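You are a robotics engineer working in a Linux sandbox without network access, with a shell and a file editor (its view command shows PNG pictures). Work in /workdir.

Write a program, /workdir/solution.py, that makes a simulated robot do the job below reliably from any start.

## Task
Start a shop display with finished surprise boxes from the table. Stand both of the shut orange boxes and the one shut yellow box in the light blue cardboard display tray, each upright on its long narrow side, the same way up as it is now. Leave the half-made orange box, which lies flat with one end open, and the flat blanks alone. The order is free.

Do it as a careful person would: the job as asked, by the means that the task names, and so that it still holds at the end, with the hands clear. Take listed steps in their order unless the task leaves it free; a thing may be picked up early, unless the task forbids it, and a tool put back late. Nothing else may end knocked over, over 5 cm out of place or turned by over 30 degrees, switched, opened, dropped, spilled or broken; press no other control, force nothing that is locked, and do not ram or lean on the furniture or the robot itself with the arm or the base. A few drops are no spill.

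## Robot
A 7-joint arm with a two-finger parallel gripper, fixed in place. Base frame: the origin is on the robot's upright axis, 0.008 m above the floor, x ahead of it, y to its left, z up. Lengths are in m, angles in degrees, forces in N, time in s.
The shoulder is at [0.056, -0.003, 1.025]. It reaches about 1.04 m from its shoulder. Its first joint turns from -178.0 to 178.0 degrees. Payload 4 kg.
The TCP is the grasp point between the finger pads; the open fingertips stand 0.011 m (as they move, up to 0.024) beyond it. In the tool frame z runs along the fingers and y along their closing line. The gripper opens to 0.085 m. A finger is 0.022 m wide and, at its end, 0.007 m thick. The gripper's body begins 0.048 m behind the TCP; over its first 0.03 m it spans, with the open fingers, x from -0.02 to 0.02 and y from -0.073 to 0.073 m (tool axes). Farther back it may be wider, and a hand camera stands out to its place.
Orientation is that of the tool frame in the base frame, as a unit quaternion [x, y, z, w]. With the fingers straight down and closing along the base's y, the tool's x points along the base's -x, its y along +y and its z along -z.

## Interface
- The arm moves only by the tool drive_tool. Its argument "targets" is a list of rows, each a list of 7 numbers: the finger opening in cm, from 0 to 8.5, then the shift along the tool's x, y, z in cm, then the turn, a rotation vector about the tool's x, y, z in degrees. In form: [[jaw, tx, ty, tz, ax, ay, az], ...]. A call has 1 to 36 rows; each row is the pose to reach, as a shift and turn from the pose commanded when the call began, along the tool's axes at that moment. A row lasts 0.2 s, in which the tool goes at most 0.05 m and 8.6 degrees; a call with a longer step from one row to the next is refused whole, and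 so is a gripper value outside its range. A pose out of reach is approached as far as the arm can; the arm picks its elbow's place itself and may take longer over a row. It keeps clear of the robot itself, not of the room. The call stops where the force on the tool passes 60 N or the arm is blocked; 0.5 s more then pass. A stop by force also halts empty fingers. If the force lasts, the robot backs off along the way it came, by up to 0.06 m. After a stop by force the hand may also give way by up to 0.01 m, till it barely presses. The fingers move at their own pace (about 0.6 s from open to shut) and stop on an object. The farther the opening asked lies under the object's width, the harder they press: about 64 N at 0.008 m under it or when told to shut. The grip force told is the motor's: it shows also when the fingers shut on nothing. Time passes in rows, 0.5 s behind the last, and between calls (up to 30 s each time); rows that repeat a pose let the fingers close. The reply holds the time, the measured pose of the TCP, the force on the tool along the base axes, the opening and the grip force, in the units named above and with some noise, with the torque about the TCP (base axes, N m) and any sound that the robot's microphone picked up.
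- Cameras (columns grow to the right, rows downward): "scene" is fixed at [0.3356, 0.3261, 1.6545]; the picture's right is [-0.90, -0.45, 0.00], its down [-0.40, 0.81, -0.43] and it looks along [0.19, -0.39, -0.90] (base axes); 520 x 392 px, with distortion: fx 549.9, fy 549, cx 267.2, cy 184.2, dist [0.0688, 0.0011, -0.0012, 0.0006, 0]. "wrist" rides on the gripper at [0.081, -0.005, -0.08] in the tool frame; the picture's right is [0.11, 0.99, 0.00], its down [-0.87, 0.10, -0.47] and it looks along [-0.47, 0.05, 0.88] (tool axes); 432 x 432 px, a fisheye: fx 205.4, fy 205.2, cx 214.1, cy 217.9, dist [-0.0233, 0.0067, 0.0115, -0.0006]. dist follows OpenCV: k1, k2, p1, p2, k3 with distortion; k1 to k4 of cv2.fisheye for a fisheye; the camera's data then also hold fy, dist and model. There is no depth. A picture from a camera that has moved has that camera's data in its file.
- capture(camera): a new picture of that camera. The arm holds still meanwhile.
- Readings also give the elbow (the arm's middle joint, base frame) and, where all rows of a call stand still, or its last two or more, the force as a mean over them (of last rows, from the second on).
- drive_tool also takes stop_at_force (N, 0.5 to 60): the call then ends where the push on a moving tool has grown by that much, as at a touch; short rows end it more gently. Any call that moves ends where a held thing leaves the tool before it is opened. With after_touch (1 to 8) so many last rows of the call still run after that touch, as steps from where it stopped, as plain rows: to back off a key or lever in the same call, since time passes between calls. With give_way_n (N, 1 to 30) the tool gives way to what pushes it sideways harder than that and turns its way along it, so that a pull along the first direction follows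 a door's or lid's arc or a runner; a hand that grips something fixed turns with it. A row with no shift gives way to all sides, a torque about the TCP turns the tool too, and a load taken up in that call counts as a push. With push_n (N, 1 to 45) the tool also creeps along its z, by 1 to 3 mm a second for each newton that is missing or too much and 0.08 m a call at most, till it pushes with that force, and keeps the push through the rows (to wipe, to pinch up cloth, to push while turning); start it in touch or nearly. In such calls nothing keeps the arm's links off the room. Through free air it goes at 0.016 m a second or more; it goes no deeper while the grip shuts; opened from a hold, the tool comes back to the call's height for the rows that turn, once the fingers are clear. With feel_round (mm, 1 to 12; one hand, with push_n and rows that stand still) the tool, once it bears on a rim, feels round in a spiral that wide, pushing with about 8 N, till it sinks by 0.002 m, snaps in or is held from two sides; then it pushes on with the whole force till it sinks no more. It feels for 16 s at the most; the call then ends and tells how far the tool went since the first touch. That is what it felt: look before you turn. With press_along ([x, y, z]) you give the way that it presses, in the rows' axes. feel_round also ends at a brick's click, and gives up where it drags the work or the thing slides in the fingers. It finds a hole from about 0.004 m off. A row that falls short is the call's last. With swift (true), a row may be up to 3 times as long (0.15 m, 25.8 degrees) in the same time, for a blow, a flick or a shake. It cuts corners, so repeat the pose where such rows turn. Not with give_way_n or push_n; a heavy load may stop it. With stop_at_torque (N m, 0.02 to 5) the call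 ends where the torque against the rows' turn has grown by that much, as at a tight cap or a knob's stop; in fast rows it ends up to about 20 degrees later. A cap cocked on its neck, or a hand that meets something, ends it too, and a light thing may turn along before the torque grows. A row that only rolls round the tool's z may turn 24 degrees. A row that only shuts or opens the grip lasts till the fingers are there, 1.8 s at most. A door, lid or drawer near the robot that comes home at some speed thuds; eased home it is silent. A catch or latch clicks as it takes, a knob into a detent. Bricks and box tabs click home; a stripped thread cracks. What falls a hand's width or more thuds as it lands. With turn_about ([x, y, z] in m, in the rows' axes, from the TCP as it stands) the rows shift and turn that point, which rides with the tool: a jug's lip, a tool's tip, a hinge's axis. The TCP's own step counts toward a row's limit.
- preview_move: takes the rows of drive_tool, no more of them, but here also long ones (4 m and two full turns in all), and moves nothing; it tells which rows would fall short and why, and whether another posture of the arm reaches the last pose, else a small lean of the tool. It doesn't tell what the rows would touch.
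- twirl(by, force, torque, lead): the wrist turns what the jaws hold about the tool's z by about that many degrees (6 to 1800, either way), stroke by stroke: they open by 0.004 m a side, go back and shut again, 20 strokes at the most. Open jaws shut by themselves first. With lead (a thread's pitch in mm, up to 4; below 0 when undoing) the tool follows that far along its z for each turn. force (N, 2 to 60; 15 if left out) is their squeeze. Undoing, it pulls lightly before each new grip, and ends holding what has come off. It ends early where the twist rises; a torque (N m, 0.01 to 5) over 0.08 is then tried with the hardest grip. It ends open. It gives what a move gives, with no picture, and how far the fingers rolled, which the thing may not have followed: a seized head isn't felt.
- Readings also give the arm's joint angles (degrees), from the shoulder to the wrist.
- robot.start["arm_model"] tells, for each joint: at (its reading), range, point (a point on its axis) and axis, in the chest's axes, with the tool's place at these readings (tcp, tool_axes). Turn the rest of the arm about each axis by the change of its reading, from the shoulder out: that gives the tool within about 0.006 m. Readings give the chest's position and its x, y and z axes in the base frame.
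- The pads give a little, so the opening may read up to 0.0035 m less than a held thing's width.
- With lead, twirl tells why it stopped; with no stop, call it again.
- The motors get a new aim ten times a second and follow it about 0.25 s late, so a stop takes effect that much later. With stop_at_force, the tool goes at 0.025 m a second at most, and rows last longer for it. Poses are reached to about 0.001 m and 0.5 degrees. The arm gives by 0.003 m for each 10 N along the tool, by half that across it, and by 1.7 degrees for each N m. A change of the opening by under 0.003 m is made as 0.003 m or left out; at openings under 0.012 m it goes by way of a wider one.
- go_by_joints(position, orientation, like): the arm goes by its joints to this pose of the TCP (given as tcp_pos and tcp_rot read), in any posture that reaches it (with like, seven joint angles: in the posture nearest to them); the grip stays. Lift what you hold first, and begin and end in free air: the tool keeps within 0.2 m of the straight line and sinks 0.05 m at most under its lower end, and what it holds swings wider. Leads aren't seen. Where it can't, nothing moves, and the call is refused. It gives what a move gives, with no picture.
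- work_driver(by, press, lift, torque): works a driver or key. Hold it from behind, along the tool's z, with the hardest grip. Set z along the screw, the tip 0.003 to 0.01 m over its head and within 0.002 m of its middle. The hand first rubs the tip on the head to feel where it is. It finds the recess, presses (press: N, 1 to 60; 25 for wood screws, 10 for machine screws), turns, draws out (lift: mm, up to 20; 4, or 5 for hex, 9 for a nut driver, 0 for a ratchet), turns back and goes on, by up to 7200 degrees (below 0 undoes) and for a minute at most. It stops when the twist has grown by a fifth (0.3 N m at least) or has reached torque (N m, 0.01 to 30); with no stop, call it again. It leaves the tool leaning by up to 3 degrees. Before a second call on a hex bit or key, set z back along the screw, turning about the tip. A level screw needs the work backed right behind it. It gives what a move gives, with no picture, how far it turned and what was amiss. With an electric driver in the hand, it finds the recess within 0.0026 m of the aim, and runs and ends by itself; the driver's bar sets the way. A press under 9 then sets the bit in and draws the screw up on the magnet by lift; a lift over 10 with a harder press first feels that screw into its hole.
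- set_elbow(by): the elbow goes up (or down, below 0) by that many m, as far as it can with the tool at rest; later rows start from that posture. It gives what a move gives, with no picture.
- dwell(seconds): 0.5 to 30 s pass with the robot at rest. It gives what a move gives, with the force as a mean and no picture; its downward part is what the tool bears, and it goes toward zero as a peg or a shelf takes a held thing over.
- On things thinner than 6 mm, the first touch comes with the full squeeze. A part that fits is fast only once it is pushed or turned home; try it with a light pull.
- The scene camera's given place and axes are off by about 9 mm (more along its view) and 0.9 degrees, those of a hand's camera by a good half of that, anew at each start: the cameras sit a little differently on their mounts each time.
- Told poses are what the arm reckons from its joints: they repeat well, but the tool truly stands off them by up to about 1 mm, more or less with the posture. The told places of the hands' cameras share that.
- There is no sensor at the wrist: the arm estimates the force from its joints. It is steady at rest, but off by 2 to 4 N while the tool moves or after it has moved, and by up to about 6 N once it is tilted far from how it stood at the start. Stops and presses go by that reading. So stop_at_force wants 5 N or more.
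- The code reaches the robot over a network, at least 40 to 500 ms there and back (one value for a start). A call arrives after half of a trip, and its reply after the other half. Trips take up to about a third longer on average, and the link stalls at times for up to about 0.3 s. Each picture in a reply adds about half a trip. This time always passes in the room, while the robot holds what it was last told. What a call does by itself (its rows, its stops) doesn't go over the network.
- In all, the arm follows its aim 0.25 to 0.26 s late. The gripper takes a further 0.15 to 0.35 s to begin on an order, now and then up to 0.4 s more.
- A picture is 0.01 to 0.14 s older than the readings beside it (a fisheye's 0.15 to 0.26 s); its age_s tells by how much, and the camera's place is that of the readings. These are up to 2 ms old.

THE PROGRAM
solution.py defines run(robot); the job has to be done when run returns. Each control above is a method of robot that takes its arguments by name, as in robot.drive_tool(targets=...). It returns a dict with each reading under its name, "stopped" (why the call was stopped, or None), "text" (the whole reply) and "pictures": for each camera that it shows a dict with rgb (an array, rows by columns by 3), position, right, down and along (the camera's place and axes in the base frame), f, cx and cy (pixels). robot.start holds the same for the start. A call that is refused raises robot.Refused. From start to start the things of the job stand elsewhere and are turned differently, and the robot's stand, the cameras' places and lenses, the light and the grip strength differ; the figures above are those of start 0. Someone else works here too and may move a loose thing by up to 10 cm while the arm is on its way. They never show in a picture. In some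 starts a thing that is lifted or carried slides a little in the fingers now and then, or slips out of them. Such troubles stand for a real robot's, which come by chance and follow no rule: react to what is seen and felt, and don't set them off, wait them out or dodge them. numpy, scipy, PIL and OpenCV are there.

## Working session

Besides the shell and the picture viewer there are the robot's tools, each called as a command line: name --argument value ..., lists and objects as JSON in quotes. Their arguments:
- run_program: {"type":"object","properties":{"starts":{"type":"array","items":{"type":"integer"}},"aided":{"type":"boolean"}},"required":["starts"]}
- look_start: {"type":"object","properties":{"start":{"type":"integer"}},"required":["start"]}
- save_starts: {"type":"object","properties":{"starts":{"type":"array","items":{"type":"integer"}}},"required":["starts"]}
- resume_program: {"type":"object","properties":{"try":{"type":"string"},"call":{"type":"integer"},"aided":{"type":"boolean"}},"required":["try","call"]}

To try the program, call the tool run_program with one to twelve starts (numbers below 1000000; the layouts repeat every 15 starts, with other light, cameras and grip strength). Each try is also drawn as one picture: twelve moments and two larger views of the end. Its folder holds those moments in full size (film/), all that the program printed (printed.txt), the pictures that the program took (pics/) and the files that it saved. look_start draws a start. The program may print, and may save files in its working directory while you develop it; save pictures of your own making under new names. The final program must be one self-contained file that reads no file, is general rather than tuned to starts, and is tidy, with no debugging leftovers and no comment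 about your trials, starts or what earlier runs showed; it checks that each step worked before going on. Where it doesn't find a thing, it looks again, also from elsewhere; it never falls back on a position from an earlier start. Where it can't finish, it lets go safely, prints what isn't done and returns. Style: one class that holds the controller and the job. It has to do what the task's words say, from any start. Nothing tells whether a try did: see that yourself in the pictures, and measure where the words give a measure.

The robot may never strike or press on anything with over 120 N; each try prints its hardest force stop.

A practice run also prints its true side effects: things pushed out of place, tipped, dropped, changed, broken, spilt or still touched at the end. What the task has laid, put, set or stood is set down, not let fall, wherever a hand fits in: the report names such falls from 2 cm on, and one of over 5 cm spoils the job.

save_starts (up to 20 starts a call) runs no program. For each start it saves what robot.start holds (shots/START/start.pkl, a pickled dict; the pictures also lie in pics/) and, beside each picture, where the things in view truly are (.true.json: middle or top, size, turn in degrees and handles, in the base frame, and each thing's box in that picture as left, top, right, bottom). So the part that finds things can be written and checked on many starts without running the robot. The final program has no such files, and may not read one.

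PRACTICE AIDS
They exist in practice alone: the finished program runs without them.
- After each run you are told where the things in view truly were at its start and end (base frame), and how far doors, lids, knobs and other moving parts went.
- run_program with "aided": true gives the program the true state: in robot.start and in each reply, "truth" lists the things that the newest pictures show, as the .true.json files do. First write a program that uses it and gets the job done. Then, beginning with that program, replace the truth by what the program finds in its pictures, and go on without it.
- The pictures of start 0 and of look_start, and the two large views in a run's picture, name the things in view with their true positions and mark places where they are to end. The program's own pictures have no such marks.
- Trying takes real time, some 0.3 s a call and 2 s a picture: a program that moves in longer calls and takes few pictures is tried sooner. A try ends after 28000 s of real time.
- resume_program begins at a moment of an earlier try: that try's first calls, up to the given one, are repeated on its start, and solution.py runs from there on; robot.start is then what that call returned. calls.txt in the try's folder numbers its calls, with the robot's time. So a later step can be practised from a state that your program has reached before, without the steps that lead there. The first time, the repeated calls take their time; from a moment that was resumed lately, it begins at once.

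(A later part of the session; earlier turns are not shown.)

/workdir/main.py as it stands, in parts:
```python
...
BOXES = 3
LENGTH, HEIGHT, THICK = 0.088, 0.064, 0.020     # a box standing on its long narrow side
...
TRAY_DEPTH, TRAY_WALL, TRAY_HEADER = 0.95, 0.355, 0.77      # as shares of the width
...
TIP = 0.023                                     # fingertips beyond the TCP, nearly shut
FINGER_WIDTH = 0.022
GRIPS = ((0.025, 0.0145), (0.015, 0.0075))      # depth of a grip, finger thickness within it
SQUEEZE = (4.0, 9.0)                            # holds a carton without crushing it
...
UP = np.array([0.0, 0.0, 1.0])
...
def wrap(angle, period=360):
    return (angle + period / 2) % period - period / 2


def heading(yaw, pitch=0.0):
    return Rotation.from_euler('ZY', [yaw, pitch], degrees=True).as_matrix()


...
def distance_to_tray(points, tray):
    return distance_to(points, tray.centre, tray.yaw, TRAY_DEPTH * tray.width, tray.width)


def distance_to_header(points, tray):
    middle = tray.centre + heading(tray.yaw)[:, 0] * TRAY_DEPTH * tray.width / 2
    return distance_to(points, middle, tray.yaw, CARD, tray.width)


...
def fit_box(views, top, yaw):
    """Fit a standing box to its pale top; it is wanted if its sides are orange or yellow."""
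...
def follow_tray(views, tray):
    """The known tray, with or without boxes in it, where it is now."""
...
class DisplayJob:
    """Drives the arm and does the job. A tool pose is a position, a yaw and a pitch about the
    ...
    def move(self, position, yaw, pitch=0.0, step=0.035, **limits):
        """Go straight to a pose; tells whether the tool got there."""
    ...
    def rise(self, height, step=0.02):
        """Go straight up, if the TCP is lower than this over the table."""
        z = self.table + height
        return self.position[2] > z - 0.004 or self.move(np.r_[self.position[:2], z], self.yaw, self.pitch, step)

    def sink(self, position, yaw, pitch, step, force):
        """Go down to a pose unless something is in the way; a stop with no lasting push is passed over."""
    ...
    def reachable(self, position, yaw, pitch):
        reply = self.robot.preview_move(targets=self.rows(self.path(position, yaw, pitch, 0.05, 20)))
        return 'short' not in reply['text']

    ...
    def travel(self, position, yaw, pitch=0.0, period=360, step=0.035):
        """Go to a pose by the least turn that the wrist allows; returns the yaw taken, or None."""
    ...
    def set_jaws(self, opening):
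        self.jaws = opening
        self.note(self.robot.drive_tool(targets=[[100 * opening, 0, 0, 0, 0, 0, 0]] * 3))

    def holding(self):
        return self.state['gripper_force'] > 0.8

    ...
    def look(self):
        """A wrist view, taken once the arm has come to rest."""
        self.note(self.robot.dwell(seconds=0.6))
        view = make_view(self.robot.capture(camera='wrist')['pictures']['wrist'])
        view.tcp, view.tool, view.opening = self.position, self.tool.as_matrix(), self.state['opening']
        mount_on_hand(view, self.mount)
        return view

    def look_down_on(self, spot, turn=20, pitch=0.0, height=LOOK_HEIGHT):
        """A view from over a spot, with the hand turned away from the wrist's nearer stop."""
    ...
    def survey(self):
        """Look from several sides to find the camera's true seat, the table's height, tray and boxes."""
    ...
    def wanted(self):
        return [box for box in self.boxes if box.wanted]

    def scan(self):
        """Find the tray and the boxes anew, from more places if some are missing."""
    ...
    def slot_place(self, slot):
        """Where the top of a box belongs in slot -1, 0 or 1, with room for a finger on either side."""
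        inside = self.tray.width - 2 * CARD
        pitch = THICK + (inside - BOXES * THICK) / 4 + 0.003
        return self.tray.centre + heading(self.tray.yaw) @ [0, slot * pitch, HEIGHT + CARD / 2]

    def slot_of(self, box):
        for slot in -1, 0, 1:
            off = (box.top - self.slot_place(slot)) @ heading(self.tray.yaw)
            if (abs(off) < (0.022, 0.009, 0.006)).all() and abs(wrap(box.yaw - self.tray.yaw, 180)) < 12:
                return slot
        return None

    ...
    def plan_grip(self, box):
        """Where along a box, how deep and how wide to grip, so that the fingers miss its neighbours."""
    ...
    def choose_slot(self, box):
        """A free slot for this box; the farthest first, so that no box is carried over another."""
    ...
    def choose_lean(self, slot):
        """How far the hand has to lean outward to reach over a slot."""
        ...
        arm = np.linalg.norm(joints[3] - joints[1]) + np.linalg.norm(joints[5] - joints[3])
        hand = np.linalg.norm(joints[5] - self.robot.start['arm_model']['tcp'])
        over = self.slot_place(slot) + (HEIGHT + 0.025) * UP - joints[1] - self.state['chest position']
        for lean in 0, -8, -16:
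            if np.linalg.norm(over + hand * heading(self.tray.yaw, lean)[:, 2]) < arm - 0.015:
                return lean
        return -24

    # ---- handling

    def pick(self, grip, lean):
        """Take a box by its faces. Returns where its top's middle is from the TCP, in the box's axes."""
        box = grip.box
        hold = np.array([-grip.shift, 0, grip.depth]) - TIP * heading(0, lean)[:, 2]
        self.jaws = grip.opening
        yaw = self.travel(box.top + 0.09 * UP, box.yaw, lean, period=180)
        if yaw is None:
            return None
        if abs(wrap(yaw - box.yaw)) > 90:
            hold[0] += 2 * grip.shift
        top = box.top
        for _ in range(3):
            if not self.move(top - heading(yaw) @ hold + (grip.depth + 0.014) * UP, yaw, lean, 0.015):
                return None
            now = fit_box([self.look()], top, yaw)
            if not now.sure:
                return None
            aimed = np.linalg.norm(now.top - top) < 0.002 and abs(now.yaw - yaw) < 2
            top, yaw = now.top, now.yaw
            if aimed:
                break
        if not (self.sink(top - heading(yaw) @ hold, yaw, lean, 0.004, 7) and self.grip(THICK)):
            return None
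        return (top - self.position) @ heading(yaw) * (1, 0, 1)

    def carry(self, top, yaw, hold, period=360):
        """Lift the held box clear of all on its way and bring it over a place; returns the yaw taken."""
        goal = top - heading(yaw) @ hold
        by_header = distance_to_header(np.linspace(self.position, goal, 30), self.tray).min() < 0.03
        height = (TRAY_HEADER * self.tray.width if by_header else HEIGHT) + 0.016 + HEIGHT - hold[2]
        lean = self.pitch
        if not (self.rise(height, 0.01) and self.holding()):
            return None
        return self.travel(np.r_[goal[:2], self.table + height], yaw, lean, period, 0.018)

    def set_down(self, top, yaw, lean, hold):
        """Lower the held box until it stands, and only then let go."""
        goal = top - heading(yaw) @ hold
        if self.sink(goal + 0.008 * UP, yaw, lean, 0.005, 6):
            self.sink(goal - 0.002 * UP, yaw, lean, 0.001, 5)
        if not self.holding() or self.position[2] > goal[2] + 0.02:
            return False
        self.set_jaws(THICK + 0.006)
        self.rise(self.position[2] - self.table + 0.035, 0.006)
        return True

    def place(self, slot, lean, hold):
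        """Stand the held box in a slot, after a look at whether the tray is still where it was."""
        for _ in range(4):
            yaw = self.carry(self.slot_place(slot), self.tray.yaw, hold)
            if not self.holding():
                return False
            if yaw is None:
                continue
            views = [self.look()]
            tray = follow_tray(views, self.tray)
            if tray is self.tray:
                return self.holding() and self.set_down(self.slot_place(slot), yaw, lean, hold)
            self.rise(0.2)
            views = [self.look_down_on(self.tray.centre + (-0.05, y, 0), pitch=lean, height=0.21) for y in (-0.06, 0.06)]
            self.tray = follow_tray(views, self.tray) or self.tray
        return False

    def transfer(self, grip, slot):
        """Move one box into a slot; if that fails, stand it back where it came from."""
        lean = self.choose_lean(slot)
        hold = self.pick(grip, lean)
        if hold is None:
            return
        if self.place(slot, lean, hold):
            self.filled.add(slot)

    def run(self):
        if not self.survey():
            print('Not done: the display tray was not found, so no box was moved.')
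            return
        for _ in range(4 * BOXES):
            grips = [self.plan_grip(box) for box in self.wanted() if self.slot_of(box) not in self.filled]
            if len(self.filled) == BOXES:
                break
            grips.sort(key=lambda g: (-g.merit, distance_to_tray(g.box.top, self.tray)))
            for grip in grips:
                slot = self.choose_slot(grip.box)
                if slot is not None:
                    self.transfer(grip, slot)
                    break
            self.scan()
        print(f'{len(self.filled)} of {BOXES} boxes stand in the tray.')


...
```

View /workdir/pics/m.jpg

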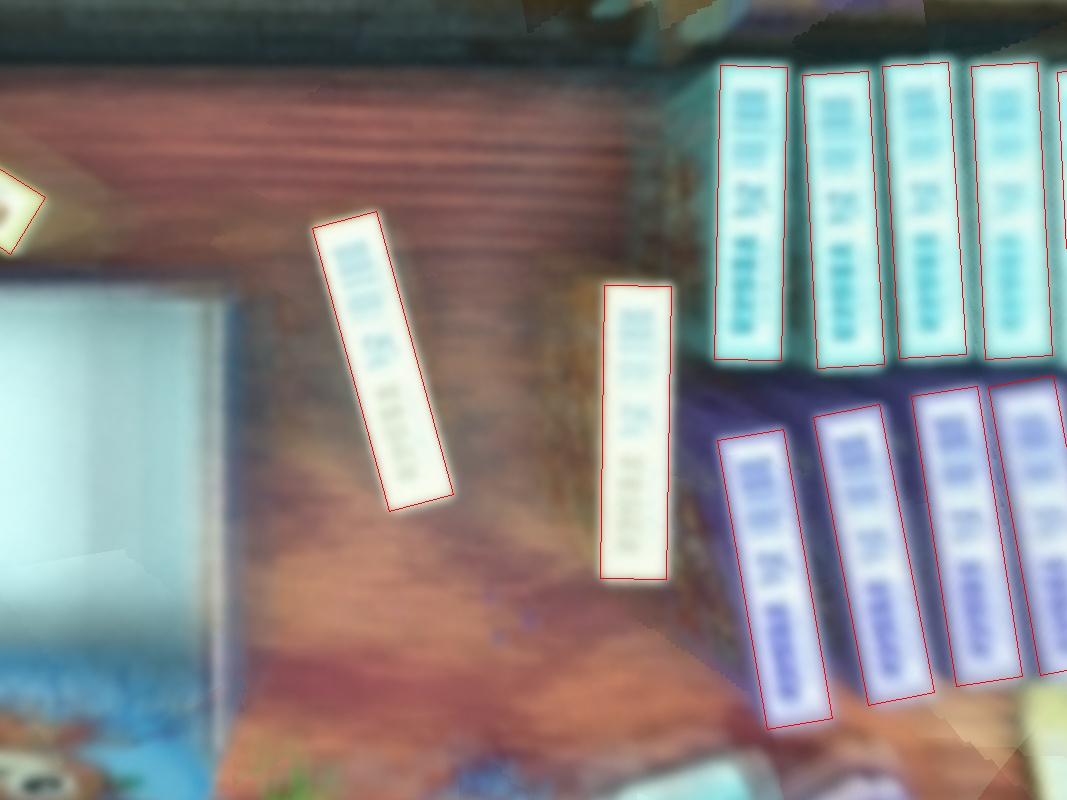

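```bash
cd /workdir && python3 - <<'EOF'
s=open('main.py').read()
s=s.replace("GRIPS = ((0.025, 0.0145), (0.015, 0.0075)) ","GRIPS = ((0.025, 0.0145), (0.015, 0.0090)) ")
s=s.replace("return 'short' not in reply['text']","return 'fall short' not in reply['text']")
a=s.index("    # ---- handling")
s=s[:a]+'''    # ---- handling

    def straddle(self, goal, yaw, lean, depth):
        """Lower the fingers on both sides of a box, feeling sideways for the gap if a tip lands."""
        for aside in 0, 0.0017, -0.0017:
            spot = goal + aside * heading(yaw)[:, 1]
            self.rise(spot[2] + depth + 0.008 - self.table, 0.004)
            if (self.move(spot + (depth + 0.004) * UP, yaw, lean, 0.004)
                    and self.sink(spot + (depth - 0.005) * UP, yaw, lean, 0.0015, 6)
                    and self.sink(spot, yaw, lean, 0.003, 6)):
                return True
        return False

    def pick(self, grip, lean):
        """Take a box by its faces. Returns where its top's middle is from the TCP, in the box's axes."""
        box = grip.box
        hold = np.array([-grip.shift, 0, grip.depth]) - TIP * heading(0, lean)[:, 2]
        self.jaws = grip.opening
        yaw = self.travel(box.top + 0.09 * UP, box.yaw, lean, period=180)
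        if yaw is None:
            return None
        if abs(wrap(yaw - box.yaw)) > 90:
            hold[0] += 2 * grip.shift
        top = box.top
        for _ in range(3):
            if not self.move(top - heading(yaw) @ hold + (grip.depth + 0.014) * UP, yaw, lean, 0.015):
                return None
            now = fit_box([self.look()], top, yaw)
            if not now.sure:
                return None
            aimed = np.linalg.norm(now.top - top) < 0.002 and abs(now.yaw - yaw) < 2
            top, yaw = now.top, now.yaw
            if aimed:
                break
        if not (self.straddle(top - heading(yaw) @ hold, yaw, lean, grip.depth) and self.grip(THICK)):
            return None
        return (top - self.position) @ heading(yaw) * (1, 0, 1)

    def carry(self, top, yaw, hold, period=360):
        """Lift the held box clear of all on its way and bring it over a place; returns the yaw taken."""
        goal = top - heading(yaw) @ hold
        by_header = distance_to_header(np.linspace(self.position, goal, 30), self.tray).min() < 0.03
        height = (TRAY_HEADER * self.tray.width if by_header else HEIGHT) + 0.02 + HEIGHT - hold[2]
        lean = self.pitch
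        if not (self.rise(height, 0.01) and self.holding()):
            return None
        return self.travel(np.r_[goal[:2], self.table + height], yaw, lean, period, 0.018)

    def set_down(self, top, yaw, lean, hold):
        """Lower the held box until it stands, and only then let go."""
        goal = top - heading(yaw) @ hold
        if self.sink(goal + 0.008 * UP, yaw, lean, 0.005, 6):
            self.sink(goal - 0.002 * UP, yaw, lean, 0.001, 5)
        if not self.holding() or self.position[2] > goal[2] + 0.02:
            return False
        self.set_jaws(THICK + 0.006)
        return True

    def place(self, slot, lean, hold):
        """Stand the held box in a slot, after a look at whether the tray is still where it was."""
        for _ in range(4):
            yaw = self.carry(self.slot_place(slot), self.tray.yaw, hold)
            if not self.holding():
                return False
            if yaw is None:
                continue
            views = [self.look()]
            tray = follow_tray(views, self.tray)
            if tray is self.tray:
                return self.holding() and self.set_down(self.slot_place(slot), yaw, lean, hold)
            self.rise(0.2)
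            views = [self.look_down_on(self.tray.centre + (-0.05, y, 0), pitch=lean, height=0.21) for y in (-0.06, 0.06)]
            self.tray = follow_tray(views, self.tray) or self.tray
        return False

    def transfer(self, grip, slot):
        """Move one box into a slot; if that fails, stand it back where it came from."""
        lean = self.choose_lean(slot)
        hold = self.pick(grip, lean)
        if hold is not None:
            home, yaw = self.position + heading(self.yaw) @ hold, self.yaw
            if self.place(slot, lean, hold):
                self.filled.add(slot)
            for _ in range(3):
                if self.holding() and self.carry(home, yaw, hold) is not None:
                    self.set_down(home, self.yaw, lean, hold)
        self.rise(HEIGHT + TIP + 0.01, 0.006)

    def run(self):
        if not self.survey():
            print('Not done: the display tray was not found, so no box was moved.')
            return
        for _ in range(4 * BOXES):
            grips = [self.plan_grip(box) for box in self.wanted() if self.slot_of(box) not in self.filled]
            if len(self.filled) == BOXES or not grips:
                break
            grips.sort(key=lambda g: (-g.merit, distance_to_tray(g.box.top, self.tray)))
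            for grip in grips:
                slot = self.choose_slot(grip.box)
                if slot is not None:
                    self.transfer(grip, slot)
                    break
            self.scan()
        print(f'{len(self.filled)} of {BOXES} boxes stand in the tray.')


def run(robot):
    DisplayJob(robot).run()
'''
open('main.py','w').write(s)
EOF
cat main.py tail.py > solution.py; python3 -c "import solution"
```

```text
(no output)
```

run_program --starts '[2,7,16,17,18,20,21,22,23,24,25,26]' --aided true

```text
start 2: the program ran to its end; ended at 1457 s after 1362 calls; force stops 0; side effects: none; picture: runs/008_start2/film.png
truly, at the start (base frame, m): surprise box middle [0.673, 0.119, 0.78], turned -61.0 degrees; display tray top [0.722, -0.003, 0.749], turned -94.0 degrees; surprise box middle [0.644, 0.184, 0.78], turned -97.0 degrees; surprise box middle [0.58, -0.024, 0.78], turned -4.0 degrees
truly, at the end (base frame, m): surprise box middle [0.678, 0.117, 0.78], turned -63.0 degrees; display tray top [0.722, -0.003, 0.749], turned -94.0 degrees; surprise box middle [0.644, 0.184, 0.78], turned -97.0 degrees; surprise box middle [0.58, -0.024, 0.78], turned -4.0 degrees; half-made box barcode panel middle [0.599, -0.152, 0.761], turned to 90.0 degrees (shut 1.0, open 179.0); half-made box top lid tab middle [0.646, -0.134, 0.769], turned to 90.0 degrees (shut 0.0, open 90.0); half-made box front panel middle [0.626, -0.167, 0.772], turned to 90.0 degrees (shut 1.0, open 179.0); half-made box bottom flap middle [0.6, -0.213, 0.773], turned to 90.0 degrees (shut 0.0, open 100.0); half-made box bottom flap tab middle [0.593, -0.226, 0.773], turned to 0.0 degrees (shut 0.0, open 90.0); half-made box side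 panel middle [0.654, -0.183, 0.763], turned to 90.0 degrees (shut 3.0, open 90.0); leftmost orange flat box blank front panel middle [0.687, -0.16, 0.751], turned to 3.0 degrees (shut 1.0, open 179.0); display tray middle [0.722, -0.003, 0.801], turned -94.0 degrees; rightmost orange flat box blank top left dust flap middle [0.701, -0.18, 0.753], turned to -0.0 degrees (shut -30.0, open 110.0); rightmost orange flat box blank bottom flap middle [0.626, -0.255, 0.753], turned to 90.0 degrees (shut 0.0, open 100.0); rightmost orange flat box blank front panel middle [0.671, -0.226, 0.754], turned to 8.0 degrees (shut 1.0, open 179.0); rightmost orange flat box blank bottom flap tab middle [0.615, -0.262, 0.752], turned to 0.0 degrees (shut 0.0, open 90.0)
truly, parts that move: half-made box top lid tab turns from 0 (shut) to 90 (open) degrees: 90 at the start, 90 to 90 on the way, 90 at the end; half-made box front panel turns from 1 (shut) to 179 (open) degrees: 90 at the start, 90 to 90 on the way, 90 at the end; half-made box side panel turns from 3 (shut) to 90 (open) degrees: 90 at the start, 90 to 90 on the way, 90 at the end; leftmost orange flat box blank front panel turns from 1 (shut) to 179 (open) degrees: 3 at the start, 3 to 3 on the way, 3 at the end; leftmost orange flat box blank top left dust flap turns from -30 (shut) to 110 (open) degrees: -0 at the start, -0 to -0 on the way, -0 at the end; half-made box barcode panel turns from 1 (shut) to 179 (open) degrees: 90 at the start, 90 to 90 on the way, 90 at the end; rightmost orange flat box blank top left dust flap turns from -30 (shut) to 110 (open) degrees: -0 at the start, -0 to -0 on the way, -0 at the end; leftmost orange flat box blank top lid turns from 0 (shut) to 100 (open) degrees: 90 at the start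, 90 to 90 on the way, 90 at the end
ched as far as the arm can: row 7 (row 7: joint 1, 7 at its end (1 is at the shoulder); 
915 scan/look_down_on/move [0.5238, -0.061, 0.9402] 0.0852 ['out of reach, approached as far as the arm can: row 1 (row 1: joint 1, 7 at its end (1 is at the shoulder); 
953 scan/look_down_on/move [0.5958, -0.0664, 0.938] 0.0848 ['out of reach, approached as far as the arm can: row 18 (row 18: joint 1, 7 at its end (1 is at the shoulder)
983 scan/look_down_on/move [0.608, -0.0525, 0.9407] 0.0848 ['out of reach, approached as far as the arm can: row 7 (row 7: joint 1, 7 at its end (1 is at the shoulder); 
1029 scan/look_down_on/move [0.553, -0.0618, 0.9397] 0.0848 ['out of reach, approached as far as the arm can: row 1 (row 1: joint 1, 7 at its end (1 is at the shoulder); 
1065 scan/look_down_on/move [0.5951, -0.0663, 0.9379] 0.0852 ['out of reach, approached as far as the arm can: row 18 (row 18: joint 1, 7 at its end (1 is at the shoulder)
1095 scan/look_down_on/move [0.6087, -0.0523, 0.9387] 0.0852 ['out of reach, approached as far as the arm can: row 7 (row 7: joint 1, 7 at its end (1 is at the shoulder); 
1142 scan/look_down_on/move [0.5241, -0.0609, 0.9397] 0.0852 ['out of reach, approached as far as the arm can: row 1 (row 1: joint 1, 7 at its end (1 is at the shoulder); 
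1180 scan/look_down_on/move [0.5951, -0.0664, 0.9383] 0.0852 ['out of reach, approached as far as the arm can: row 18 (row 18: joint 1, 7 at its end (1 is at the shoulder)
1210 scan/look_down_on/move [0.6086, -0.0525, 0.9388] 0.0852 ['out of reach, approached as far as the arm can: row 7 (row 7: joint 1, 7 at its end (1 is at the shoulder); 
1257 scan/look_down_on/move [0.4938, -0.0587, 0.9396] 0.0852 ['out of reach, approached as far as the arm can: row 1 (row 1: joint 1, 7 at its end (1 is at the shoulder); 
1283 set_down/sink/move [0.6772, 0.1152, 0.8362] 0.0177 ['stopped in row 15: the held thing left the tool; the commanded pose is now the measured one']
1291 scan/look_down_on/move [0.5943, -0.0673, 0.939] 0.0852 ['out of reach, approached as far as the arm can: row 18 (row 18: joint 1, 7 at its end (1 is at the shoulder)
1317 scan/look_down_on/move [0.636, -0.0519, 0.9383] 0.0852 ['out of reach, approached as far as the arm can: row 1 (row 1: joint 1, 7 at its end (1 is at the shoulder); 
1360 scan/look_down_on/move [0.5233, -0.0603, 0.9392] 0.0852 ['out of reach, approached as far as the arm can: row 1 (row 1: joint 1, 7 at its end (1 is at the shoulder); 
0 of 3 boxes stand in the tray.

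start 7: the program ran to its end; ended at 646 s after 564 calls; force stops 0; side effects: none; picture: runs/008_start7/film.png
truly, at the start (base frame, m): surprise box middle [0.574, 0.143, 0.784], turned 70.0 degrees; display tray top [0.664, 0.022, 0.753], turned -88.0 degrees; surprise box middle [0.567, 0.199, 0.784], turned -91.0 degrees; surprise box middle [0.525, -0.014, 0.784], turned 2.0 degrees; yellow surprise box lid middle [0.523, 0.031, 0.784], turned to 0.0 degrees (shut 0.0, open 100.0); half-made box barcode panel middle [0.558, -0.139, 0.764], turned to 90.0 degrees (shut 1.0, open 179.0); half-made box top lid tab middle [0.602, -0.116, 0.773], turned to 90.0 degrees (shut 0.0, open 90.0); half-made box front panel middle [0.587, -0.152, 0.775], turned to 90.0 degrees (shut 1.0, open 179.0); half-made box top lid middle [0.605, -0.111, 0.764], turned to -0.0 degrees (shut 0.0, open 100.0); half-made box bottom flap middle [0.565, -0.2, 0.776], turned to 90.0 degrees (shut 0.0, open 100.0); half-made box bottom flap tab middle [0.559, -0.213, 0.777], turned to 0.0 degrees (shut 0.0, open 90.0); leftmost orange surprise box lid middle [0.532, 0.158, 0.784], turned to -0.0 degrees (shut 0.0, open 100.0); display tray middle [0.664, 0.022, 0.804], turned -88.0 degrees; leftmost orange flat box blank front panel middle [0.646, -0.138, 0.754], turned to 3.0 degrees (shut 1.0, open 179.0); rightmost orange flat box blank top left dust flap middle [0.663, -0.156, 0.756], turned to -0.0 degrees (shut -30.0, open 110.0); rightmost orange flat box blank bottom flap middle [0.596, -0.238, 0.756], turned to 90.0 degrees (shut 0.0, open 100.0)
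truly, at the end (base frame, m): surprise box middle [0.663, -0.021, 0.785], turned -87.0 degrees; display tray top [0.665, 0.019, 0.753], turned -88.0 degrees; surprise box middle [0.566, 0.199, 0.784], turned -91.0 degrees; surprise box middle [0.528, -0.016, 0.784], turned 2.0 degrees; surprise box middle [0.554, 0.255, 0.784], turned -89.0 degrees; yellow surprise box lid middle [0.526, 0.029, 0.784], turned to 0.0 degrees (shut 0.0, open 100.0); surprise box middle [0.555, 0.283, 0.784], turned -85.0 degrees; surprise box middle [0.551, 0.308, 0.784], turned -84.0 degrees; surprise box middle [0.55, 0.333, 0.784], turned -85.0 degrees; surprise box middle [0.664, 0.267, 0.784], turned -78.0 degrees; surprise box middle [0.656, 0.297, 0.784], turned -77.0 degrees; surprise box middle [0.551, 0.357, 0.784], turned -85.0 degrees; surprise box middle [0.648, 0.324, 0.784], turned -79.0 degrees; display tray middle [0.665, 0.019, 0.804], turned -88.0 degrees; surprise box middle [0.552, 0.384, 0.784], turned -85.0 degrees; surprise box middle [0.646, 0.349, 0.784], turned -77.0 degrees
truly, parts that move: yellow surprise box lid turns from 0 (shut) to 100 (open) degrees: 0 at the start, 0 to 0 on the way, 0 at the end; half-made box barcode panel turns from 1 (shut) to 179 (open) degrees: 90 at the start, 90 to 90 on the way, 90 at the end; half-made box top lid tab turns from 0 (shut) to 90 (open) degrees: 90 at the start, 90 to 90 on the way, 90 at the end; half-made box front panel turns from 1 (shut) to 179 (open) degrees: 90 at the start, 90 to 90 on the way, 90 at the end; half-made box top lid turns from 0 (shut) to 100 (open) degrees: -0 at the start, -0 to -0 on the way, -0 at the end; half-made box bottom flap turns from 0 (shut) to 100 (open) degrees: 90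 at the start, 90 to 90 on the way, 90 at the end; half-made box bottom flap tab turns from 0 (shut) to 90 (open) degrees: 0 at the start, 0 to 0 on the way, 0 at the end; leftmost orange surprise box lid turns from 0 (shut) to 100 (open) degrees: -0 at the start, -0 to -0 on the way, 0 at the end
42 set_down/sink/move [0.6634, -0.0186, 0.8272] 0.0195 ['out of reach, approached as far as the arm can: row 2 (row 2: joint 1, 3, 7 at its end (1 is at the shoulder
61 scan/look_down_on/move [0.5667, 0.1537, 0.9448] 0.0851 ['out of reach, approached as far as the arm can: row 5 (row 5: joint 1, 7 at its end (1 is at the shoulder); 
88 set_down/sink/move [0.5247, -0.0112, 0.8631] 0.0184 ['stopped in row 8: the held thing left the tool; the commanded pose is now the measured one']
103 scan/look_down_on/move [0.5668, 0.1527, 0.9443] 0.0851 ['out of reach, approached as far as the arm can: row 5 (row 5: joint 1, 7 at its end (1 is at the shoulder); 
150 scan/look_down_on/move [0.5767, 0.1492, 0.9438] 0.0848 ['out of reach, approached as far as the arm can: row 4 (row 4: joint 1, 7 at its end (1 is at the shoulder); 
195 scan/look_down_on/move [0.5675, 0.1527, 0.9444] 0.0851 ['out of reach, approached as far as the arm can: row 5 (row 5: joint 1, 7 at its end (1 is at the shoulder); 
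242 scan/look_down_on/move [0.5772, 0.149, 0.9445] 0.0851 ['out of reach, approached as far as the arm can: row 4 (row 4: joint 1, 7 at its end (1 is at the shoulder); 
287 scan/look_down_on/move [0.5678, 0.1526, 0.9447] 0.0851 ['out of reach, approached as far as the arm can: row 5 (row 5: joint 1, 7 at its end (1 is at the shoulder); 
336 scan/look_down_on/move [0.5773, 0.1495, 0.9436] 0.0851 ['out of reach, approached as far as the arm can: row 4 (row 4: joint 1, 7 at its end (1 is at the shoulder); 
378 scan/look_down_on/move [0.5669, 0.1532, 0.9442] 0.0848 ['out of reach, approached as far as the arm can: row 5 (row 5: joint 1, 7 at its end (1 is at the shoulder); 
427 scan/look_down_on/move [0.5053, 0.1503, 0.9445] 0.0851 ['out of reach, approached as far as the arm can: row 6 (row 6: joint 1, 7 at its end (1 is at the shoulder); 
468 scan/look_down_on/move [0.5869, 0.1458, 0.9437] 0.0851 ['out of reach, approached as far as the arm can: row 4 (row 4: joint 1, 7 at its end (1 is at the shoulder); 
515 scan/look_down_on/move [0.5771, 0.1493, 0.9437] 0.0851 ['out of reach, approached as far as the arm can: row 4 (row 4: joint 1, 7 at its end (1 is at the shoulder); 
562 scan/look_down_on/move [0.5009, 0.1561, 0.9447] 0.0851 ['out of reach, approached as far as the arm can: row 6 (row 6: joint 1, 7 at its end (1 is at the shoulder); 
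1 of 3 boxes stand in the tray.

start 16: the program ran to its end; ended at 167 s after 133 calls; force stops 0; side effects: none; picture: runs/008_start16/film.png
truly, at the start (base frame, m): surprise box middle [0.605, 0.117, 0.773], turned -93.0 degrees; display tray top [0.71, -0.008, 0.742], turned -93.0 degrees; surprise box middle [0.693, 0.146, 0.773], turned -17.0 degrees; surprise box middle [0.568, -0.032, 0.773], turned -3.0 degrees; half-made box barcode panel middle [0.59, -0.159, 0.754], turned to 90.0 degrees (shut 1.0, open 179.0); half-made box bottom flap middle [0.591, -0.221, 0.766], turned to 90.0 degrees (shut 0.0, open 100.0); half-made box bottom flap tab middle [0.584, -0.233, 0.766], turned to 0.0 degrees (shut 0.0, open 90.0); half-made box front panel middle [0.617, -0.174, 0.764], turned to 90.0 degrees (shut 1.0, open 179.0); yellow surprise box lid middle [0.57, 0.014, 0.773], turned to 0.0 degrees (shut 0.0, open 100.0); half-made box top lid tab middle [0.636, -0.14, 0.762], turned to 90.0 degrees (shut 0.0, open 90.0); half-made box top lid middle [0.639, -0.135, 0.753], turned to -0.0 degrees (shut 0.0, open 100.0); rightmost orange flat box blank bottom flap tab middle [0.607, -0.269, 0.745], turned to 0.0 degrees (shut 0.0, open 90.0); rightmost orange flat box blank bottom flap middle [0.619, -0.261, 0.745], turned to 90.0 degrees (shut 0.0, open 100.0); rightmost orange flat box blank front panel middle [0.663, -0.232, 0.746], turned to 8.0 degrees (shut 1.0, open 179.0); leftmost orange flat box blank front panel middle [0.678, -0.166, 0.743], turned to 3.0 degrees (shut 1.0, open 179.0); rightmost orange flat box blank top left dust flap middle [0.692, -0.185, 0.745], turned to -0.0 degrees (shut -30.0, open 110.0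)
truly, at the end (base frame, m): surprise box middle [0.707, -0.05, 0.774], turned 87.0 degrees; surprise box middle [0.709, -0.009, 0.774], turned 87.0 degrees; surprise box middle [0.711, 0.033, 0.774], turned 87.0 degrees; surprise box middle [0.732, 0.236, 0.773], turned -83.0 degrees; yellow surprise box lid middle [0.666, 0.035, 0.774], turned to 0.0 degrees (shut 0.0, open 100.0); surprise box middle [0.726, 0.266, 0.773], turned -82.0 degrees; rightmost orange surprise box lid tab middle [0.67, 0.001, 0.774], turned to 90.0 degrees (shut 0.0, open 90.0); toy dinosaur middle [0.83, 0.092, 0.746], turned -110.0 degrees; display tray middle [0.71, -0.008, 0.796], turned -93.0 degrees; rightmost orange surprise box lid middle [0.664, -0.007, 0.774], turned to 0.0 degrees (shut 0.0, open 100.0); surprise box middle [0.621, 0.233, 0.773], turned -94.0 degrees; toy bicycle middle [0.849, 0.16, 0.743], turned -115.0 degrees; surprise box middle [0.722, 0.294, 0.773], turned -84.0 degrees; toy bottle middle [0.852, 0.059, 0.746], turned 24.0 degrees; surprise box middle [0.625, 0.261, 0.773], turned -90.0 degrees; second-from-top green flat box blank bottom flap t middle [0.855, 0.208, 0.746], turned to 0.0 degrees (shut 0.0, open 90.0)
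truly, parts that move: half-made box barcode panel turns from 1 (shut) to 179 (open) degrees: 90 at the start, 90 to 90 on the way, 90 at the end; half-made box bottom flap turns from 0 (shut) to 100 (open) degrees: 90 at the start, 90 to 90 on the way, 90 at the end; half-made box bottom flap tab turns from 0 (shut) to 90 (open) degrees: 0 at the start, 0 to 0 on the way, 0 at the end; half-made box front panel turns from 1 (shut) to 179 (open) degrees: 90 at the start, 90 to 90 on the way, 90 at the end; yellow surprise box lid turns from 0 (shut) to 100 (open) degrees: 0 at the start, 0 to 0 on the way, 0 at the end; half-made box top lid tab turns from 0 (shut) to 90 (open) degrees: 90 at the start, 90 to 90 on the way, 90 at the end; half-made box top lid turns from 0 (shut) to 100 (open) degrees: -0 at the start, -0 to -0 on the way, -0 at the end; rightmost orange flat box blank bottom flap tab turns from 0 (shut) to 90 (open) degrees: 0 at the start, 0 to 0 on the way, 0 at the end
3 of 3 boxes stand in the tray.

start 17: the program ran to its end; ended at 188 s after 130 calls; force stops 0; side effects: none; picture: runs/008_start17/film.png
truly, at the start (base frame, m): surprise box middle [0.673, 0.119, 0.78], turned -61.0 degrees; display tray top [0.722, -0.003, 0.749], turned -94.0 degrees; surprise box middle [0.644, 0.184, 0.78], turned -97.0 degrees; surprise box middle [0.58, -0.024, 0.78], turned -4.0 degrees; half-made box bottom flap tab middle [0.593, -0.226, 0.773], turned to 0.0 degrees (shut 0.0, open 90.0); half-made box bottom flap middle [0.6, -0.213, 0.773], turned to 90.0 degrees (shut 0.0, open 100.0); half-made box barcode panel middle [0.599, -0.152, 0.761], turned to 90.0 degrees (shut 1.0, open 179.0); half-made box front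 panel middle [0.626, -0.167, 0.772], turned to 90.0 degrees (shut 1.0, open 179.0); half-made box top lid tab middle [0.646, -0.134, 0.769], turned to 90.0 degrees (shut 0.0, open 90.0); half-made box top lid middle [0.649, -0.129, 0.76], turned to -0.0 degrees (shut 0.0, open 100.0); rightmost orange flat box blank bottom flap tab middle [0.615, -0.262, 0.752], turned to 0.0 degrees (shut 0.0, open 90.0); rightmost orange flat box blank bottom flap middle [0.626, -0.255, 0.753], turned to 90.0 degrees (shut 0.0, open 100.0)
truly, at the end (base frame, m): surprise box middle [0.716, -0.041, 0.782], turned 86.0 degrees; surprise box middle [0.72, -0.002, 0.782], turned -94.0 degrees; surprise box middle [0.722, 0.039, 0.782], turned 87.0 degrees; surprise box middle [0.747, 0.241, 0.78], turned -84.0 degrees; surprise box middle [0.742, 0.271, 0.78], turned -83.0 degrees; surprise box middle [0.637, 0.24, 0.78], turned -95.0 degrees; surprise box middle [0.641, 0.268, 0.78], turned -91.0 degrees; surprise box middle [0.738, 0.3, 0.78], turned -85.0 degrees; toy car middle [0.802, 0.214, 0.753], turned 30.0 degrees; surprise box middle [0.64, 0.293, 0.78], turned -90.0 degrees; third-from-left green surprise box lid middle [0.686, 0.318, 0.78], turned to 0.0 degrees (shut 0.0, open 100.0); yellow surprise box lid middle [0.677, 0.041, 0.782], turned to 0.0 degrees (shut 0.0, open 100.0); surprise box middle [0.739, 0.325, 0.78], turned -83.0 degrees; toy dinosaur middle [0.804, 0.11, 0.753], turned -106.0 degrees; surprise box middle [0.641, 0.318, 0.78], turned -91.0 degrees; surprise box middle [0.74, 0.349, 0.78], turned -83.0 degrees
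truly, parts that move: half-made box bottom flap tab turns from 0 (shut) to 90 (open) degrees: 0 at the start, 0 to 0 on the way, 0 at the end; half-made box bottom flap turns from 0 (shut) to 100 (open) degrees: 90 at the start, 90 to 90 on the way, 90 at the end; half-made box barcode panel turns from 1 (shut) to 179 (open) degrees: 90 at the start, 90 to 90 on the way, 90 at the end; half-made box front panel turns from 1 (shut) to 179 (open) degrees: 90 at the start, 90 to 90 on the way, 90 at the end; half-made box top lid tab turns from 0 (shut) to 90 (open) degrees: 90 at the start, 90 to 90 on the way, 90 at the end; half-made box top lid turns from 0 (shut) to 100 (open) degrees: -0 at the start, -0 to -0 on the way, -0 at the end; rightmost orange flat box blank bottom flap tab turns from 0 (shut) to 90 (open) degrees: 0 at the start, 0 to 0 on the way, 0 at the end; rightmost orange flat box blank bottom flap turns from 0 (shut) to 100 (open) degrees: 90 at the start, 90 to 90 on the way, 90 at the end
3 of 3 boxes stand in the tray.

start 18: the program ran to its end; ended at 223 s after 163 calls; force stops 0; side effects: none; picture: runs/008_start18/film.png
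truly, at the start (base frame, m): surprise box middle [0.661, 0.139, 0.777], turned 81.0 degrees; display tray top [0.715, 0.012, 0.746], turned -90.0 degrees; surprise box middle [0.68, 0.202, 0.777], turned -95.0 degrees; surprise box middle [0.575, -0.018, 0.777], turned 0.0 degrees; half-made box bottom flap tab middle [0.601, -0.219, 0.77], turned to 0.0 degrees (shut 0.0, open 90.0); half-made box bottom flap middle [0.607, -0.206, 0.77], turned to 90.0 degrees (shut 0.0, open 100.0); half-made box barcode panel middle [0.602, -0.145, 0.758], turned to 90.0 degrees (shut 1.0, open 179.0); half-made box front panel middle [0.63, -0.158, 0.768], turned to 90.0 degrees (shut 1.0, open 179.0); half-made box top lid tab middle [0.648, -0.123, 0.766], turned to 90.0 degrees (shut 0.0, open 90.0); rightmost orange flat box blank bottom flap tab middle [0.625, -0.254, 0.749], turned to 0.0 degrees (shut 0.0, open 90.0); half-made box side panel middle [0.659, -0.173, 0.76], turned to 90.0 degrees (shut 3.0, open 90.0); rightmost orange flat box blank bottom flap middle [0.636, -0.245, 0.749], turned to 90.0 degrees (shut 0.0, open 100.0); rightmost orange flat box blank front panel middle [0.679, -0.214, 0.75], turned to 8.0 degrees (shut 1.0, open 179.0); rightmost orange flat box blank bottom right dust  middle [0.662, -0.276, 0.748], turned to 0.0 degrees (shut -30.0, open 110.0)
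truly, at the end (base frame, m): surprise box middle [0.712, -0.028, 0.778], turned -90.0 degrees; surprise box middle [0.712, 0.012, 0.778], turned -90.0 degrees; surprise box middle [0.712, 0.052, 0.778], turned -91.0 degrees; surprise box middle [0.726, 0.256, 0.777], turned -80.0 degrees; surprise box middle [0.719, 0.286, 0.777], turned -79.0 degrees; surprise box middle [0.713, 0.315, 0.777], turned -81.0 degrees; surprise box middle [0.616, 0.249, 0.777], turned -91.0 degrees; surprise box middle [0.618, 0.277, 0.777], turned -87.0 degrees; surprise box middle [0.712, 0.34, 0.777], turned -79.0 degrees; surprise box middle [0.615, 0.302, 0.777], turned -86.0 degrees; surprise box middle [0.712, 0.365, 0.777], turned -79.0 degrees; surprise box middle [0.615, 0.327, 0.777], turned -87.0 degrees; surprise box middle [0.617, 0.351, 0.777], turned -87.0 degrees; surprise box middle [0.712, 0.389, 0.777], turned -81.0 degrees; bottom green flat box blank bottom flap tab middle [0.833, 0.25, 0.747], turned to 0.0 degrees (shut 0.0, open 90.0); surprise box middle [0.619, 0.378, 0.777], turned -87.0 degrees
truly, parts that move: half-made box bottom flap tab turns from 0 (shut) to 90 (open) degrees: 0 at the start, 0 to 0 on the way, 0 at the end; half-made box bottom flap turns from 0 (shut) to 100 (open) degrees: 90 at the start, 90 to 90 on the way, 90 at the end; half-made box barcode panel turns from 1 (shut) to 179 (open) degrees: 90 at the start, 90 to 90 on the way, 90 at the end; half-made box front panel turns from 1 (shut) to 179 (open) degrees: 90 at the start, 90 to 90 on the way, 90 at the end; half-made box top lid tab turns from 0 (shut) to 90 (open) degrees: 90 at the start, 90 to 90 on the way, 90 at the end; rightmost orange flat box blank bottom flap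 tab turns from 0 (shut) to 90 (open) degrees: 0 at the start, 0 to 0 on the way, 0 at the end; half-made box side panel turns from 3 (shut) to 90 (open) degrees: 90 at the start, 90 to 90 on the way, 90 at the end; rightmost orange flat box blank bottom flap turns from 0 (shut) to 100 (open) degrees: 90 at the start, 90 to 90 on the way, 90 at the end
3 of 3 boxes stand in the tray.

start 20: the program ran to its end; ended at 149 s after 123 calls; force stops 0; side effects: none; picture: runs/008_start20/film.png
truly, at the start (base frame, m): surprise box middle [0.597, 0.176, 0.778], turned -85.0 degrees; display tray top [0.674, 0.044, 0.747], turned -88.0 degrees; surprise box middle [0.577, 0.221, 0.778], turned -91.0 degrees; surprise box middle [0.547, 0.056, 0.778], turned -18.0 degrees; leftmost orange surprise box lid middle [0.642, 0.18, 0.778], turned to -0.0 degrees (shut 0.0, open 100.0); rightmost orange surprise box lid middle [0.622, 0.221, 0.778], turned to 0.0 degrees (shut 0.0, open 100.0); surprise box middle [0.564, 0.276, 0.778], turned -89.0 degrees; display tray middle [0.674, 0.044, 0.801], turned -88.0 degrees; rightmost green surprise box lid middle [0.609, 0.278, 0.778], turned to 0.0 degrees (shut 0.0, open 100.0); surprise box middle [0.565, 0.304, 0.778], turned -85.0 degrees; half-made box top lid tab middle [0.613, -0.094, 0.767], turned to 90.0 degrees (shut 0.0, open 90.0); half-made box barcode panel middle [0.568, -0.118, 0.759], turned to 90.0 degrees (shut 1.0, open 179.0); fifth-from-left green surprise box lid middle [0.61, 0.309, 0.778], turned to 0.0 degrees (shut 0.0, open 100.0); surprise box middle [0.56, 0.329, 0.778], turned -84.0 degrees; half-made box front panel middle [0.597, -0.13, 0.77], turned to 90.0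 degrees (shut 1.0, open 179.0); toy car middle [0.656, 0.248, 0.751], turned -15.0 degrees
truly, at the end (base frame, m): surprise box middle [0.67, 0.085, 0.78], turned -88.0 degrees; display tray top [0.674, 0.043, 0.747], turned -88.0 degrees; surprise box middle [0.671, 0.043, 0.78], turned -88.0 degrees; surprise box middle [0.675, 0.001, 0.78], turned 92.0 degrees; leftmost orange surprise box lid middle [0.715, 0.088, 0.78], turned to 0.0 degrees (shut 0.0, open 100.0); surprise box middle [0.673, 0.289, 0.778], turned -78.0 degrees; toy car middle [0.656, 0.248, 0.751], turned -15.0 degrees; rightmost orange surprise box lid middle [0.716, 0.045, 0.78], turned to 0.0 degrees (shut 0.0, open 100.0); display tray middle [0.674, 0.043, 0.801], turned -88.0 degrees; toy dinosaur middle [0.766, 0.194, 0.751], turned -53.0 degrees; surprise box middle [0.665, 0.319, 0.778], turned -77.0 degrees; surprise box middle [0.564, 0.276, 0.778], turned -89.0 degrees; toy bottle middle [0.787, 0.112, 0.752], turned 6.0 degrees; toy horse middle [0.792, 0.139, 0.75], turned -98.0 degrees; yellow surprise box lid tab middle [0.635, 0.008, 0.78], turned to 90.0 degrees (shut 0.0, open 90.0); surprise box middle [0.565, 0.304, 0.778], turned -85.0 degrees
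truly, parts that move: leftmost orange surprise box lid turns from 0 (shut) to 100 (open) degrees: -0 at the start, -0 to -0 on the way, 0 at the end; rightmost orange surprise box lid turns from 0 (shut) to 100 (open) degrees: 0 at the start, 0 to 0 on the way, 0 at the end; rightmost green surprise box lid turns from 0 (shut) to 100 (open) degrees: 0 at the start, 0 to 0 on the way, 0 at the end; half-made box top lid tab turns from 0 (shut) to 90 (open) degrees: 90 at the start, 90 to 90 on the way, 90 at the end; half-made box barcode panel turns from 1 (shut) to 179 (open) degrees: 90 at the start, 90 to 90 on the way, 90 at the end; fifth-from-left green surprise box lid turns from 0 (shut) to 100 (open) degrees: 0 at the start, 0 to 0 on the way, 0 at the end; half-made box front panel turns from 1 (shut) to 179 (open) degrees: 90 at the start, 90 to 90 on the way, 90 at the end; half-made box side panel turns from 3 (shut) to 90 (open) degrees: 90 at the start, 90 to 90 on the way, 90 at the end
3 of 3 boxes stand in the tray.

start 21: the program ran to its end; ended at 189 s after 121 calls; force stops 0; side effects: none; picture: runs/008_start21/film.png
truly, at the start (base frame, m): surprise box middle [0.534, 0.167, 0.779], turned -84.0 degrees; display tray top [0.656, 0.058, 0.748], turned -84.0 degrees; surprise box middle [0.575, 0.208, 0.779], turned -78.0 degrees; surprise box middle [0.52, 0.014, 0.779], turned 6.0 degrees; yellow surprise box lid middle [0.515, 0.059, 0.779], turned to 0.0 degrees (shut 0.0, open 100.0); surprise box middle [0.532, 0.284, 0.779], turned -85.0 degrees; surprise box middle [0.531, 0.312, 0.779], turned -81.0 degrees; toy car middle [0.509, 0.266, 0.752], turned 4.0 degrees; surprise box middle [0.526, 0.337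, 0.779], turned -80.0 degrees; surprise box middle [0.523, 0.362, 0.779], turned -81.0 degrees; surprise box middle [0.523, 0.386, 0.779], turned -81.0 degrees; surprise box middle [0.641, 0.303, 0.779], turned -74.0 degrees; surprise box middle [0.631, 0.332, 0.779], turned -73.0 degrees; surprise box middle [0.522, 0.413, 0.779], turned -81.0 degrees; surprise box middle [0.622, 0.359, 0.779], turned -75.0 degrees; toy car middle [0.653, 0.264, 0.752], turned 65.0 degrees
truly, at the end (base frame, m): surprise box middle [0.652, 0.057, 0.781], turned -84.0 degrees; display tray top [0.657, 0.057, 0.748], turned -85.0 degrees; surprise box middle [0.657, 0.016, 0.781], turned -85.0 degrees; surprise box middle [0.651, 0.097, 0.781], turned 95.0 degrees; yellow surprise box lid middle [0.606, 0.093, 0.781], turned to 0.0 degrees (shut 0.0, open 100.0); display tray middle [0.657, 0.057, 0.8], turned -85.0 degrees; surprise box middle [0.532, 0.284, 0.779], turned -85.0 degrees; surprise box middle [0.641, 0.303, 0.779], turned -74.0 degrees; toy car middle [0.653, 0.264, 0.752], turned 65.0 degrees; surprise box middle [0.531, 0.312, 0.779], turned -81.0 degrees; surprise box middle [0.631, 0.332, 0.779], turned -73.0 degrees; toy car middle [0.509, 0.266, 0.752], turned 4.0 degrees; toy dinosaur middle [0.728, 0.236, 0.752], turned -110.0 degrees; toy horse middle [0.754, 0.138, 0.751], turned -80.0 degrees; surprise box middle [0.526, 0.337, 0.779], turned -80.0 degrees; surprise box middle [0.622, 0.359, 0.779], turned -75.0 degrees
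truly, parts that move: yellow surprise box lid turns from 0 (shut) to 100 (open) degrees: 0 at the start, 0 to 0 on the way, 0 at the end; half-made box top lid tab turns from 0 (shut) to 90 (open) degrees: 90 at the start, 90 to 90 on the way, 90 at the end; half-made box front panel turns from 1 (shut) to 179 (open) degrees: 90 at the start, 90 to 90 on the way, 90 at the end; half-made box top lid turns from 0 (shut) to 100 (open) degrees: -0 at the start, -0 to -0 on the way, -0 at the end; half-made box side panel turns from 3 (shut) to 90 (open) degrees: 90 at the start, 90 to 90 on the way, 90 at the end; half-made box barcode panel turns from 1 (shut) to 179 (open) degrees: 90 at the start, 90 to 90 on the way, 90 at the end; leftmost orange flat box blank front panel turns from 1 (shut) to 179 (open) degrees: 3 at the start, 3 to 3 on the way, 3 at the end; half-made box bottom flap turns from 0 (shut) to 100 (open) degrees: 90 at the start, 90 to 90 on the way, 90 at the end
3 of 3 boxes stand in the tray.

start 22: the program ran to its end; ended at 198 s after 137 calls; force stops 0; side effects: none; picture: runs/008_start22/film.png
truly, at the start (base frame, m): surprise box middle [0.574, 0.143, 0.784], turned 70.0 degrees; display tray top [0.664, 0.022, 0.753], turned -88.0 degrees; surprise box middle [0.567, 0.199, 0.784], turned -91.0 degrees; surprise box middle [0.525, -0.014, 0.784], turned 2.0 degrees; surprise box middle [0.551, 0.357, 0.784], turned -85.0 degrees; surprise box middle [0.55, 0.333, 0.784], turned -85.0 degrees; surprise box middle [0.552, 0.384, 0.784], turned -85.0 degrees; surprise box middle [0.551, 0.41, 0.784], turned -86.0 degrees; surprise box middle [0.551, 0.308, 0.784], turned -84.0 degrees; surprise box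 middle [0.546, 0.435, 0.784], turned -86.0 degrees; surprise box middle [0.545, 0.46, 0.784], turned -87.0 degrees; surprise box middle [0.555, 0.283, 0.784], turned -85.0 degrees; surprise box middle [0.554, 0.255, 0.784], turned -89.0 degrees; surprise box middle [0.547, 0.484, 0.784], turned -88.0 degrees; surprise box middle [0.546, 0.509, 0.784], turned -88.0 degrees; surprise box middle [0.545, 0.534, 0.784], turned -89.0 degrees
truly, at the end (base frame, m): surprise box middle [0.663, -0.019, 0.785], turned -88.0 degrees; surprise box middle [0.662, 0.021, 0.785], turned -88.0 degrees; surprise box middle [0.661, 0.062, 0.785], turned -88.0 degrees; surprise box middle [0.664, 0.267, 0.784], turned -78.0 degrees; surprise box middle [0.656, 0.297, 0.784], turned -77.0 degrees; surprise box middle [0.554, 0.255, 0.784], turned -89.0 degrees; surprise box middle [0.555, 0.283, 0.784], turned -85.0 degrees; surprise box middle [0.648, 0.324, 0.784], turned -79.0 degrees; surprise box middle [0.551, 0.308, 0.784], turned -84.0 degrees; surprise box middle [0.646, 0.349, 0.784], turned -77.0 degrees; surprise box middle [0.55, 0.333, 0.784], turned -85.0 degrees; surprise box middle [0.645, 0.374, 0.784], turned -77.0 degrees; surprise box middle [0.551, 0.357, 0.784], turned -85.0 degrees; surprise box middle [0.644, 0.398, 0.784], turned -79.0 degrees; surprise box middle [0.552, 0.384, 0.784], turned -85.0 degrees; surprise box middle [0.551, 0.41, 0.784], turned -86.0 degrees
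truly, parts that move: half-made box top lid tab turns from 0 (shut) to 90 (open) degrees: 90 at the start, 90 to 90 on the way, 90 at the end; half-made box front panel turns from 1 (shut) to 179 (open) degrees: 90 at the start, 90 to 90 on the way, 90 at the end; half-made box top lid turns from 0 (shut) to 100 (open) degrees: -0 at the start, -0 to -0 on the way, -0 at the end; leftmost orange flat box blank front panel turns from 1 (shut) to 179 (open) degrees: 3 at the start, 3 to 3 on the way, 3 at the end; half-made box barcode panel turns from 1 (shut) to 179 (open) degrees: 90 at the start, 90 to 90 on the way, 90 at the end; rightmost orange flat box blank top left dust flap turns from -30 (shut) to 110 (open) degrees: -0 at the start, -0 to -0 on the way, -0 at the end; half-made box bottom flap turns from 0 (shut) to 100 (open) degrees: 90 at the start, 90 to 90 on the way, 90 at the end; leftmost orange flat box blank top left dust flap turns from -30 (shut) to 110 (open) degrees: -0 at the start, -0 to -0 on the way, -0 at the end
3 of 3 boxes stand in the tray.

start 23: the program ran to its end; ended at 783 s after 752 calls; force stops 0; side effects: box orange broken; picture: runs/008_start23/film.png
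truly, at the start (base frame, m): surprise box middle [0.548, 0.111, 0.786], turned -89.0 degrees; display tray top [0.661, -0.007, 0.755], turned -89.0 degrees; surprise box middle [0.544, 0.157, 0.786], turned 79.0 degrees; surprise box middle [0.53, 0.003, 0.786], turned 17.0 degrees; surprise box middle [0.555, 0.33, 0.786], turned -86.0 degrees; surprise box middle [0.556, 0.357, 0.786], turned -86.0 degrees; surprise box middle [0.551, 0.408, 0.786], turned -87.0 degrees; surprise box middle [0.556, 0.383, 0.786], turned -87.0 degrees; surprise box middle [0.553, 0.306, 0.786], turned -86.0 degrees; surprise box middle [0.551, 0.433, 0.786], turned -88.0 degrees; surprise box middle [0.554, 0.281, 0.786], turned -85.0 degrees; surprise box middle [0.554, 0.457, 0.786], turned -89.0 degrees; surprise box middle [0.557, 0.256, 0.786], turned -86.0 degrees; rightmost orange surprise box lid middle [0.499, 0.165, 0.786], turned to 0.0 degrees (shut 0.0, open 100.0); surprise box middle [0.553, 0.482, 0.786], turned -89.0 degrees; surprise box middle [0.556, 0.228, 0.786], turned -90.0 degrees
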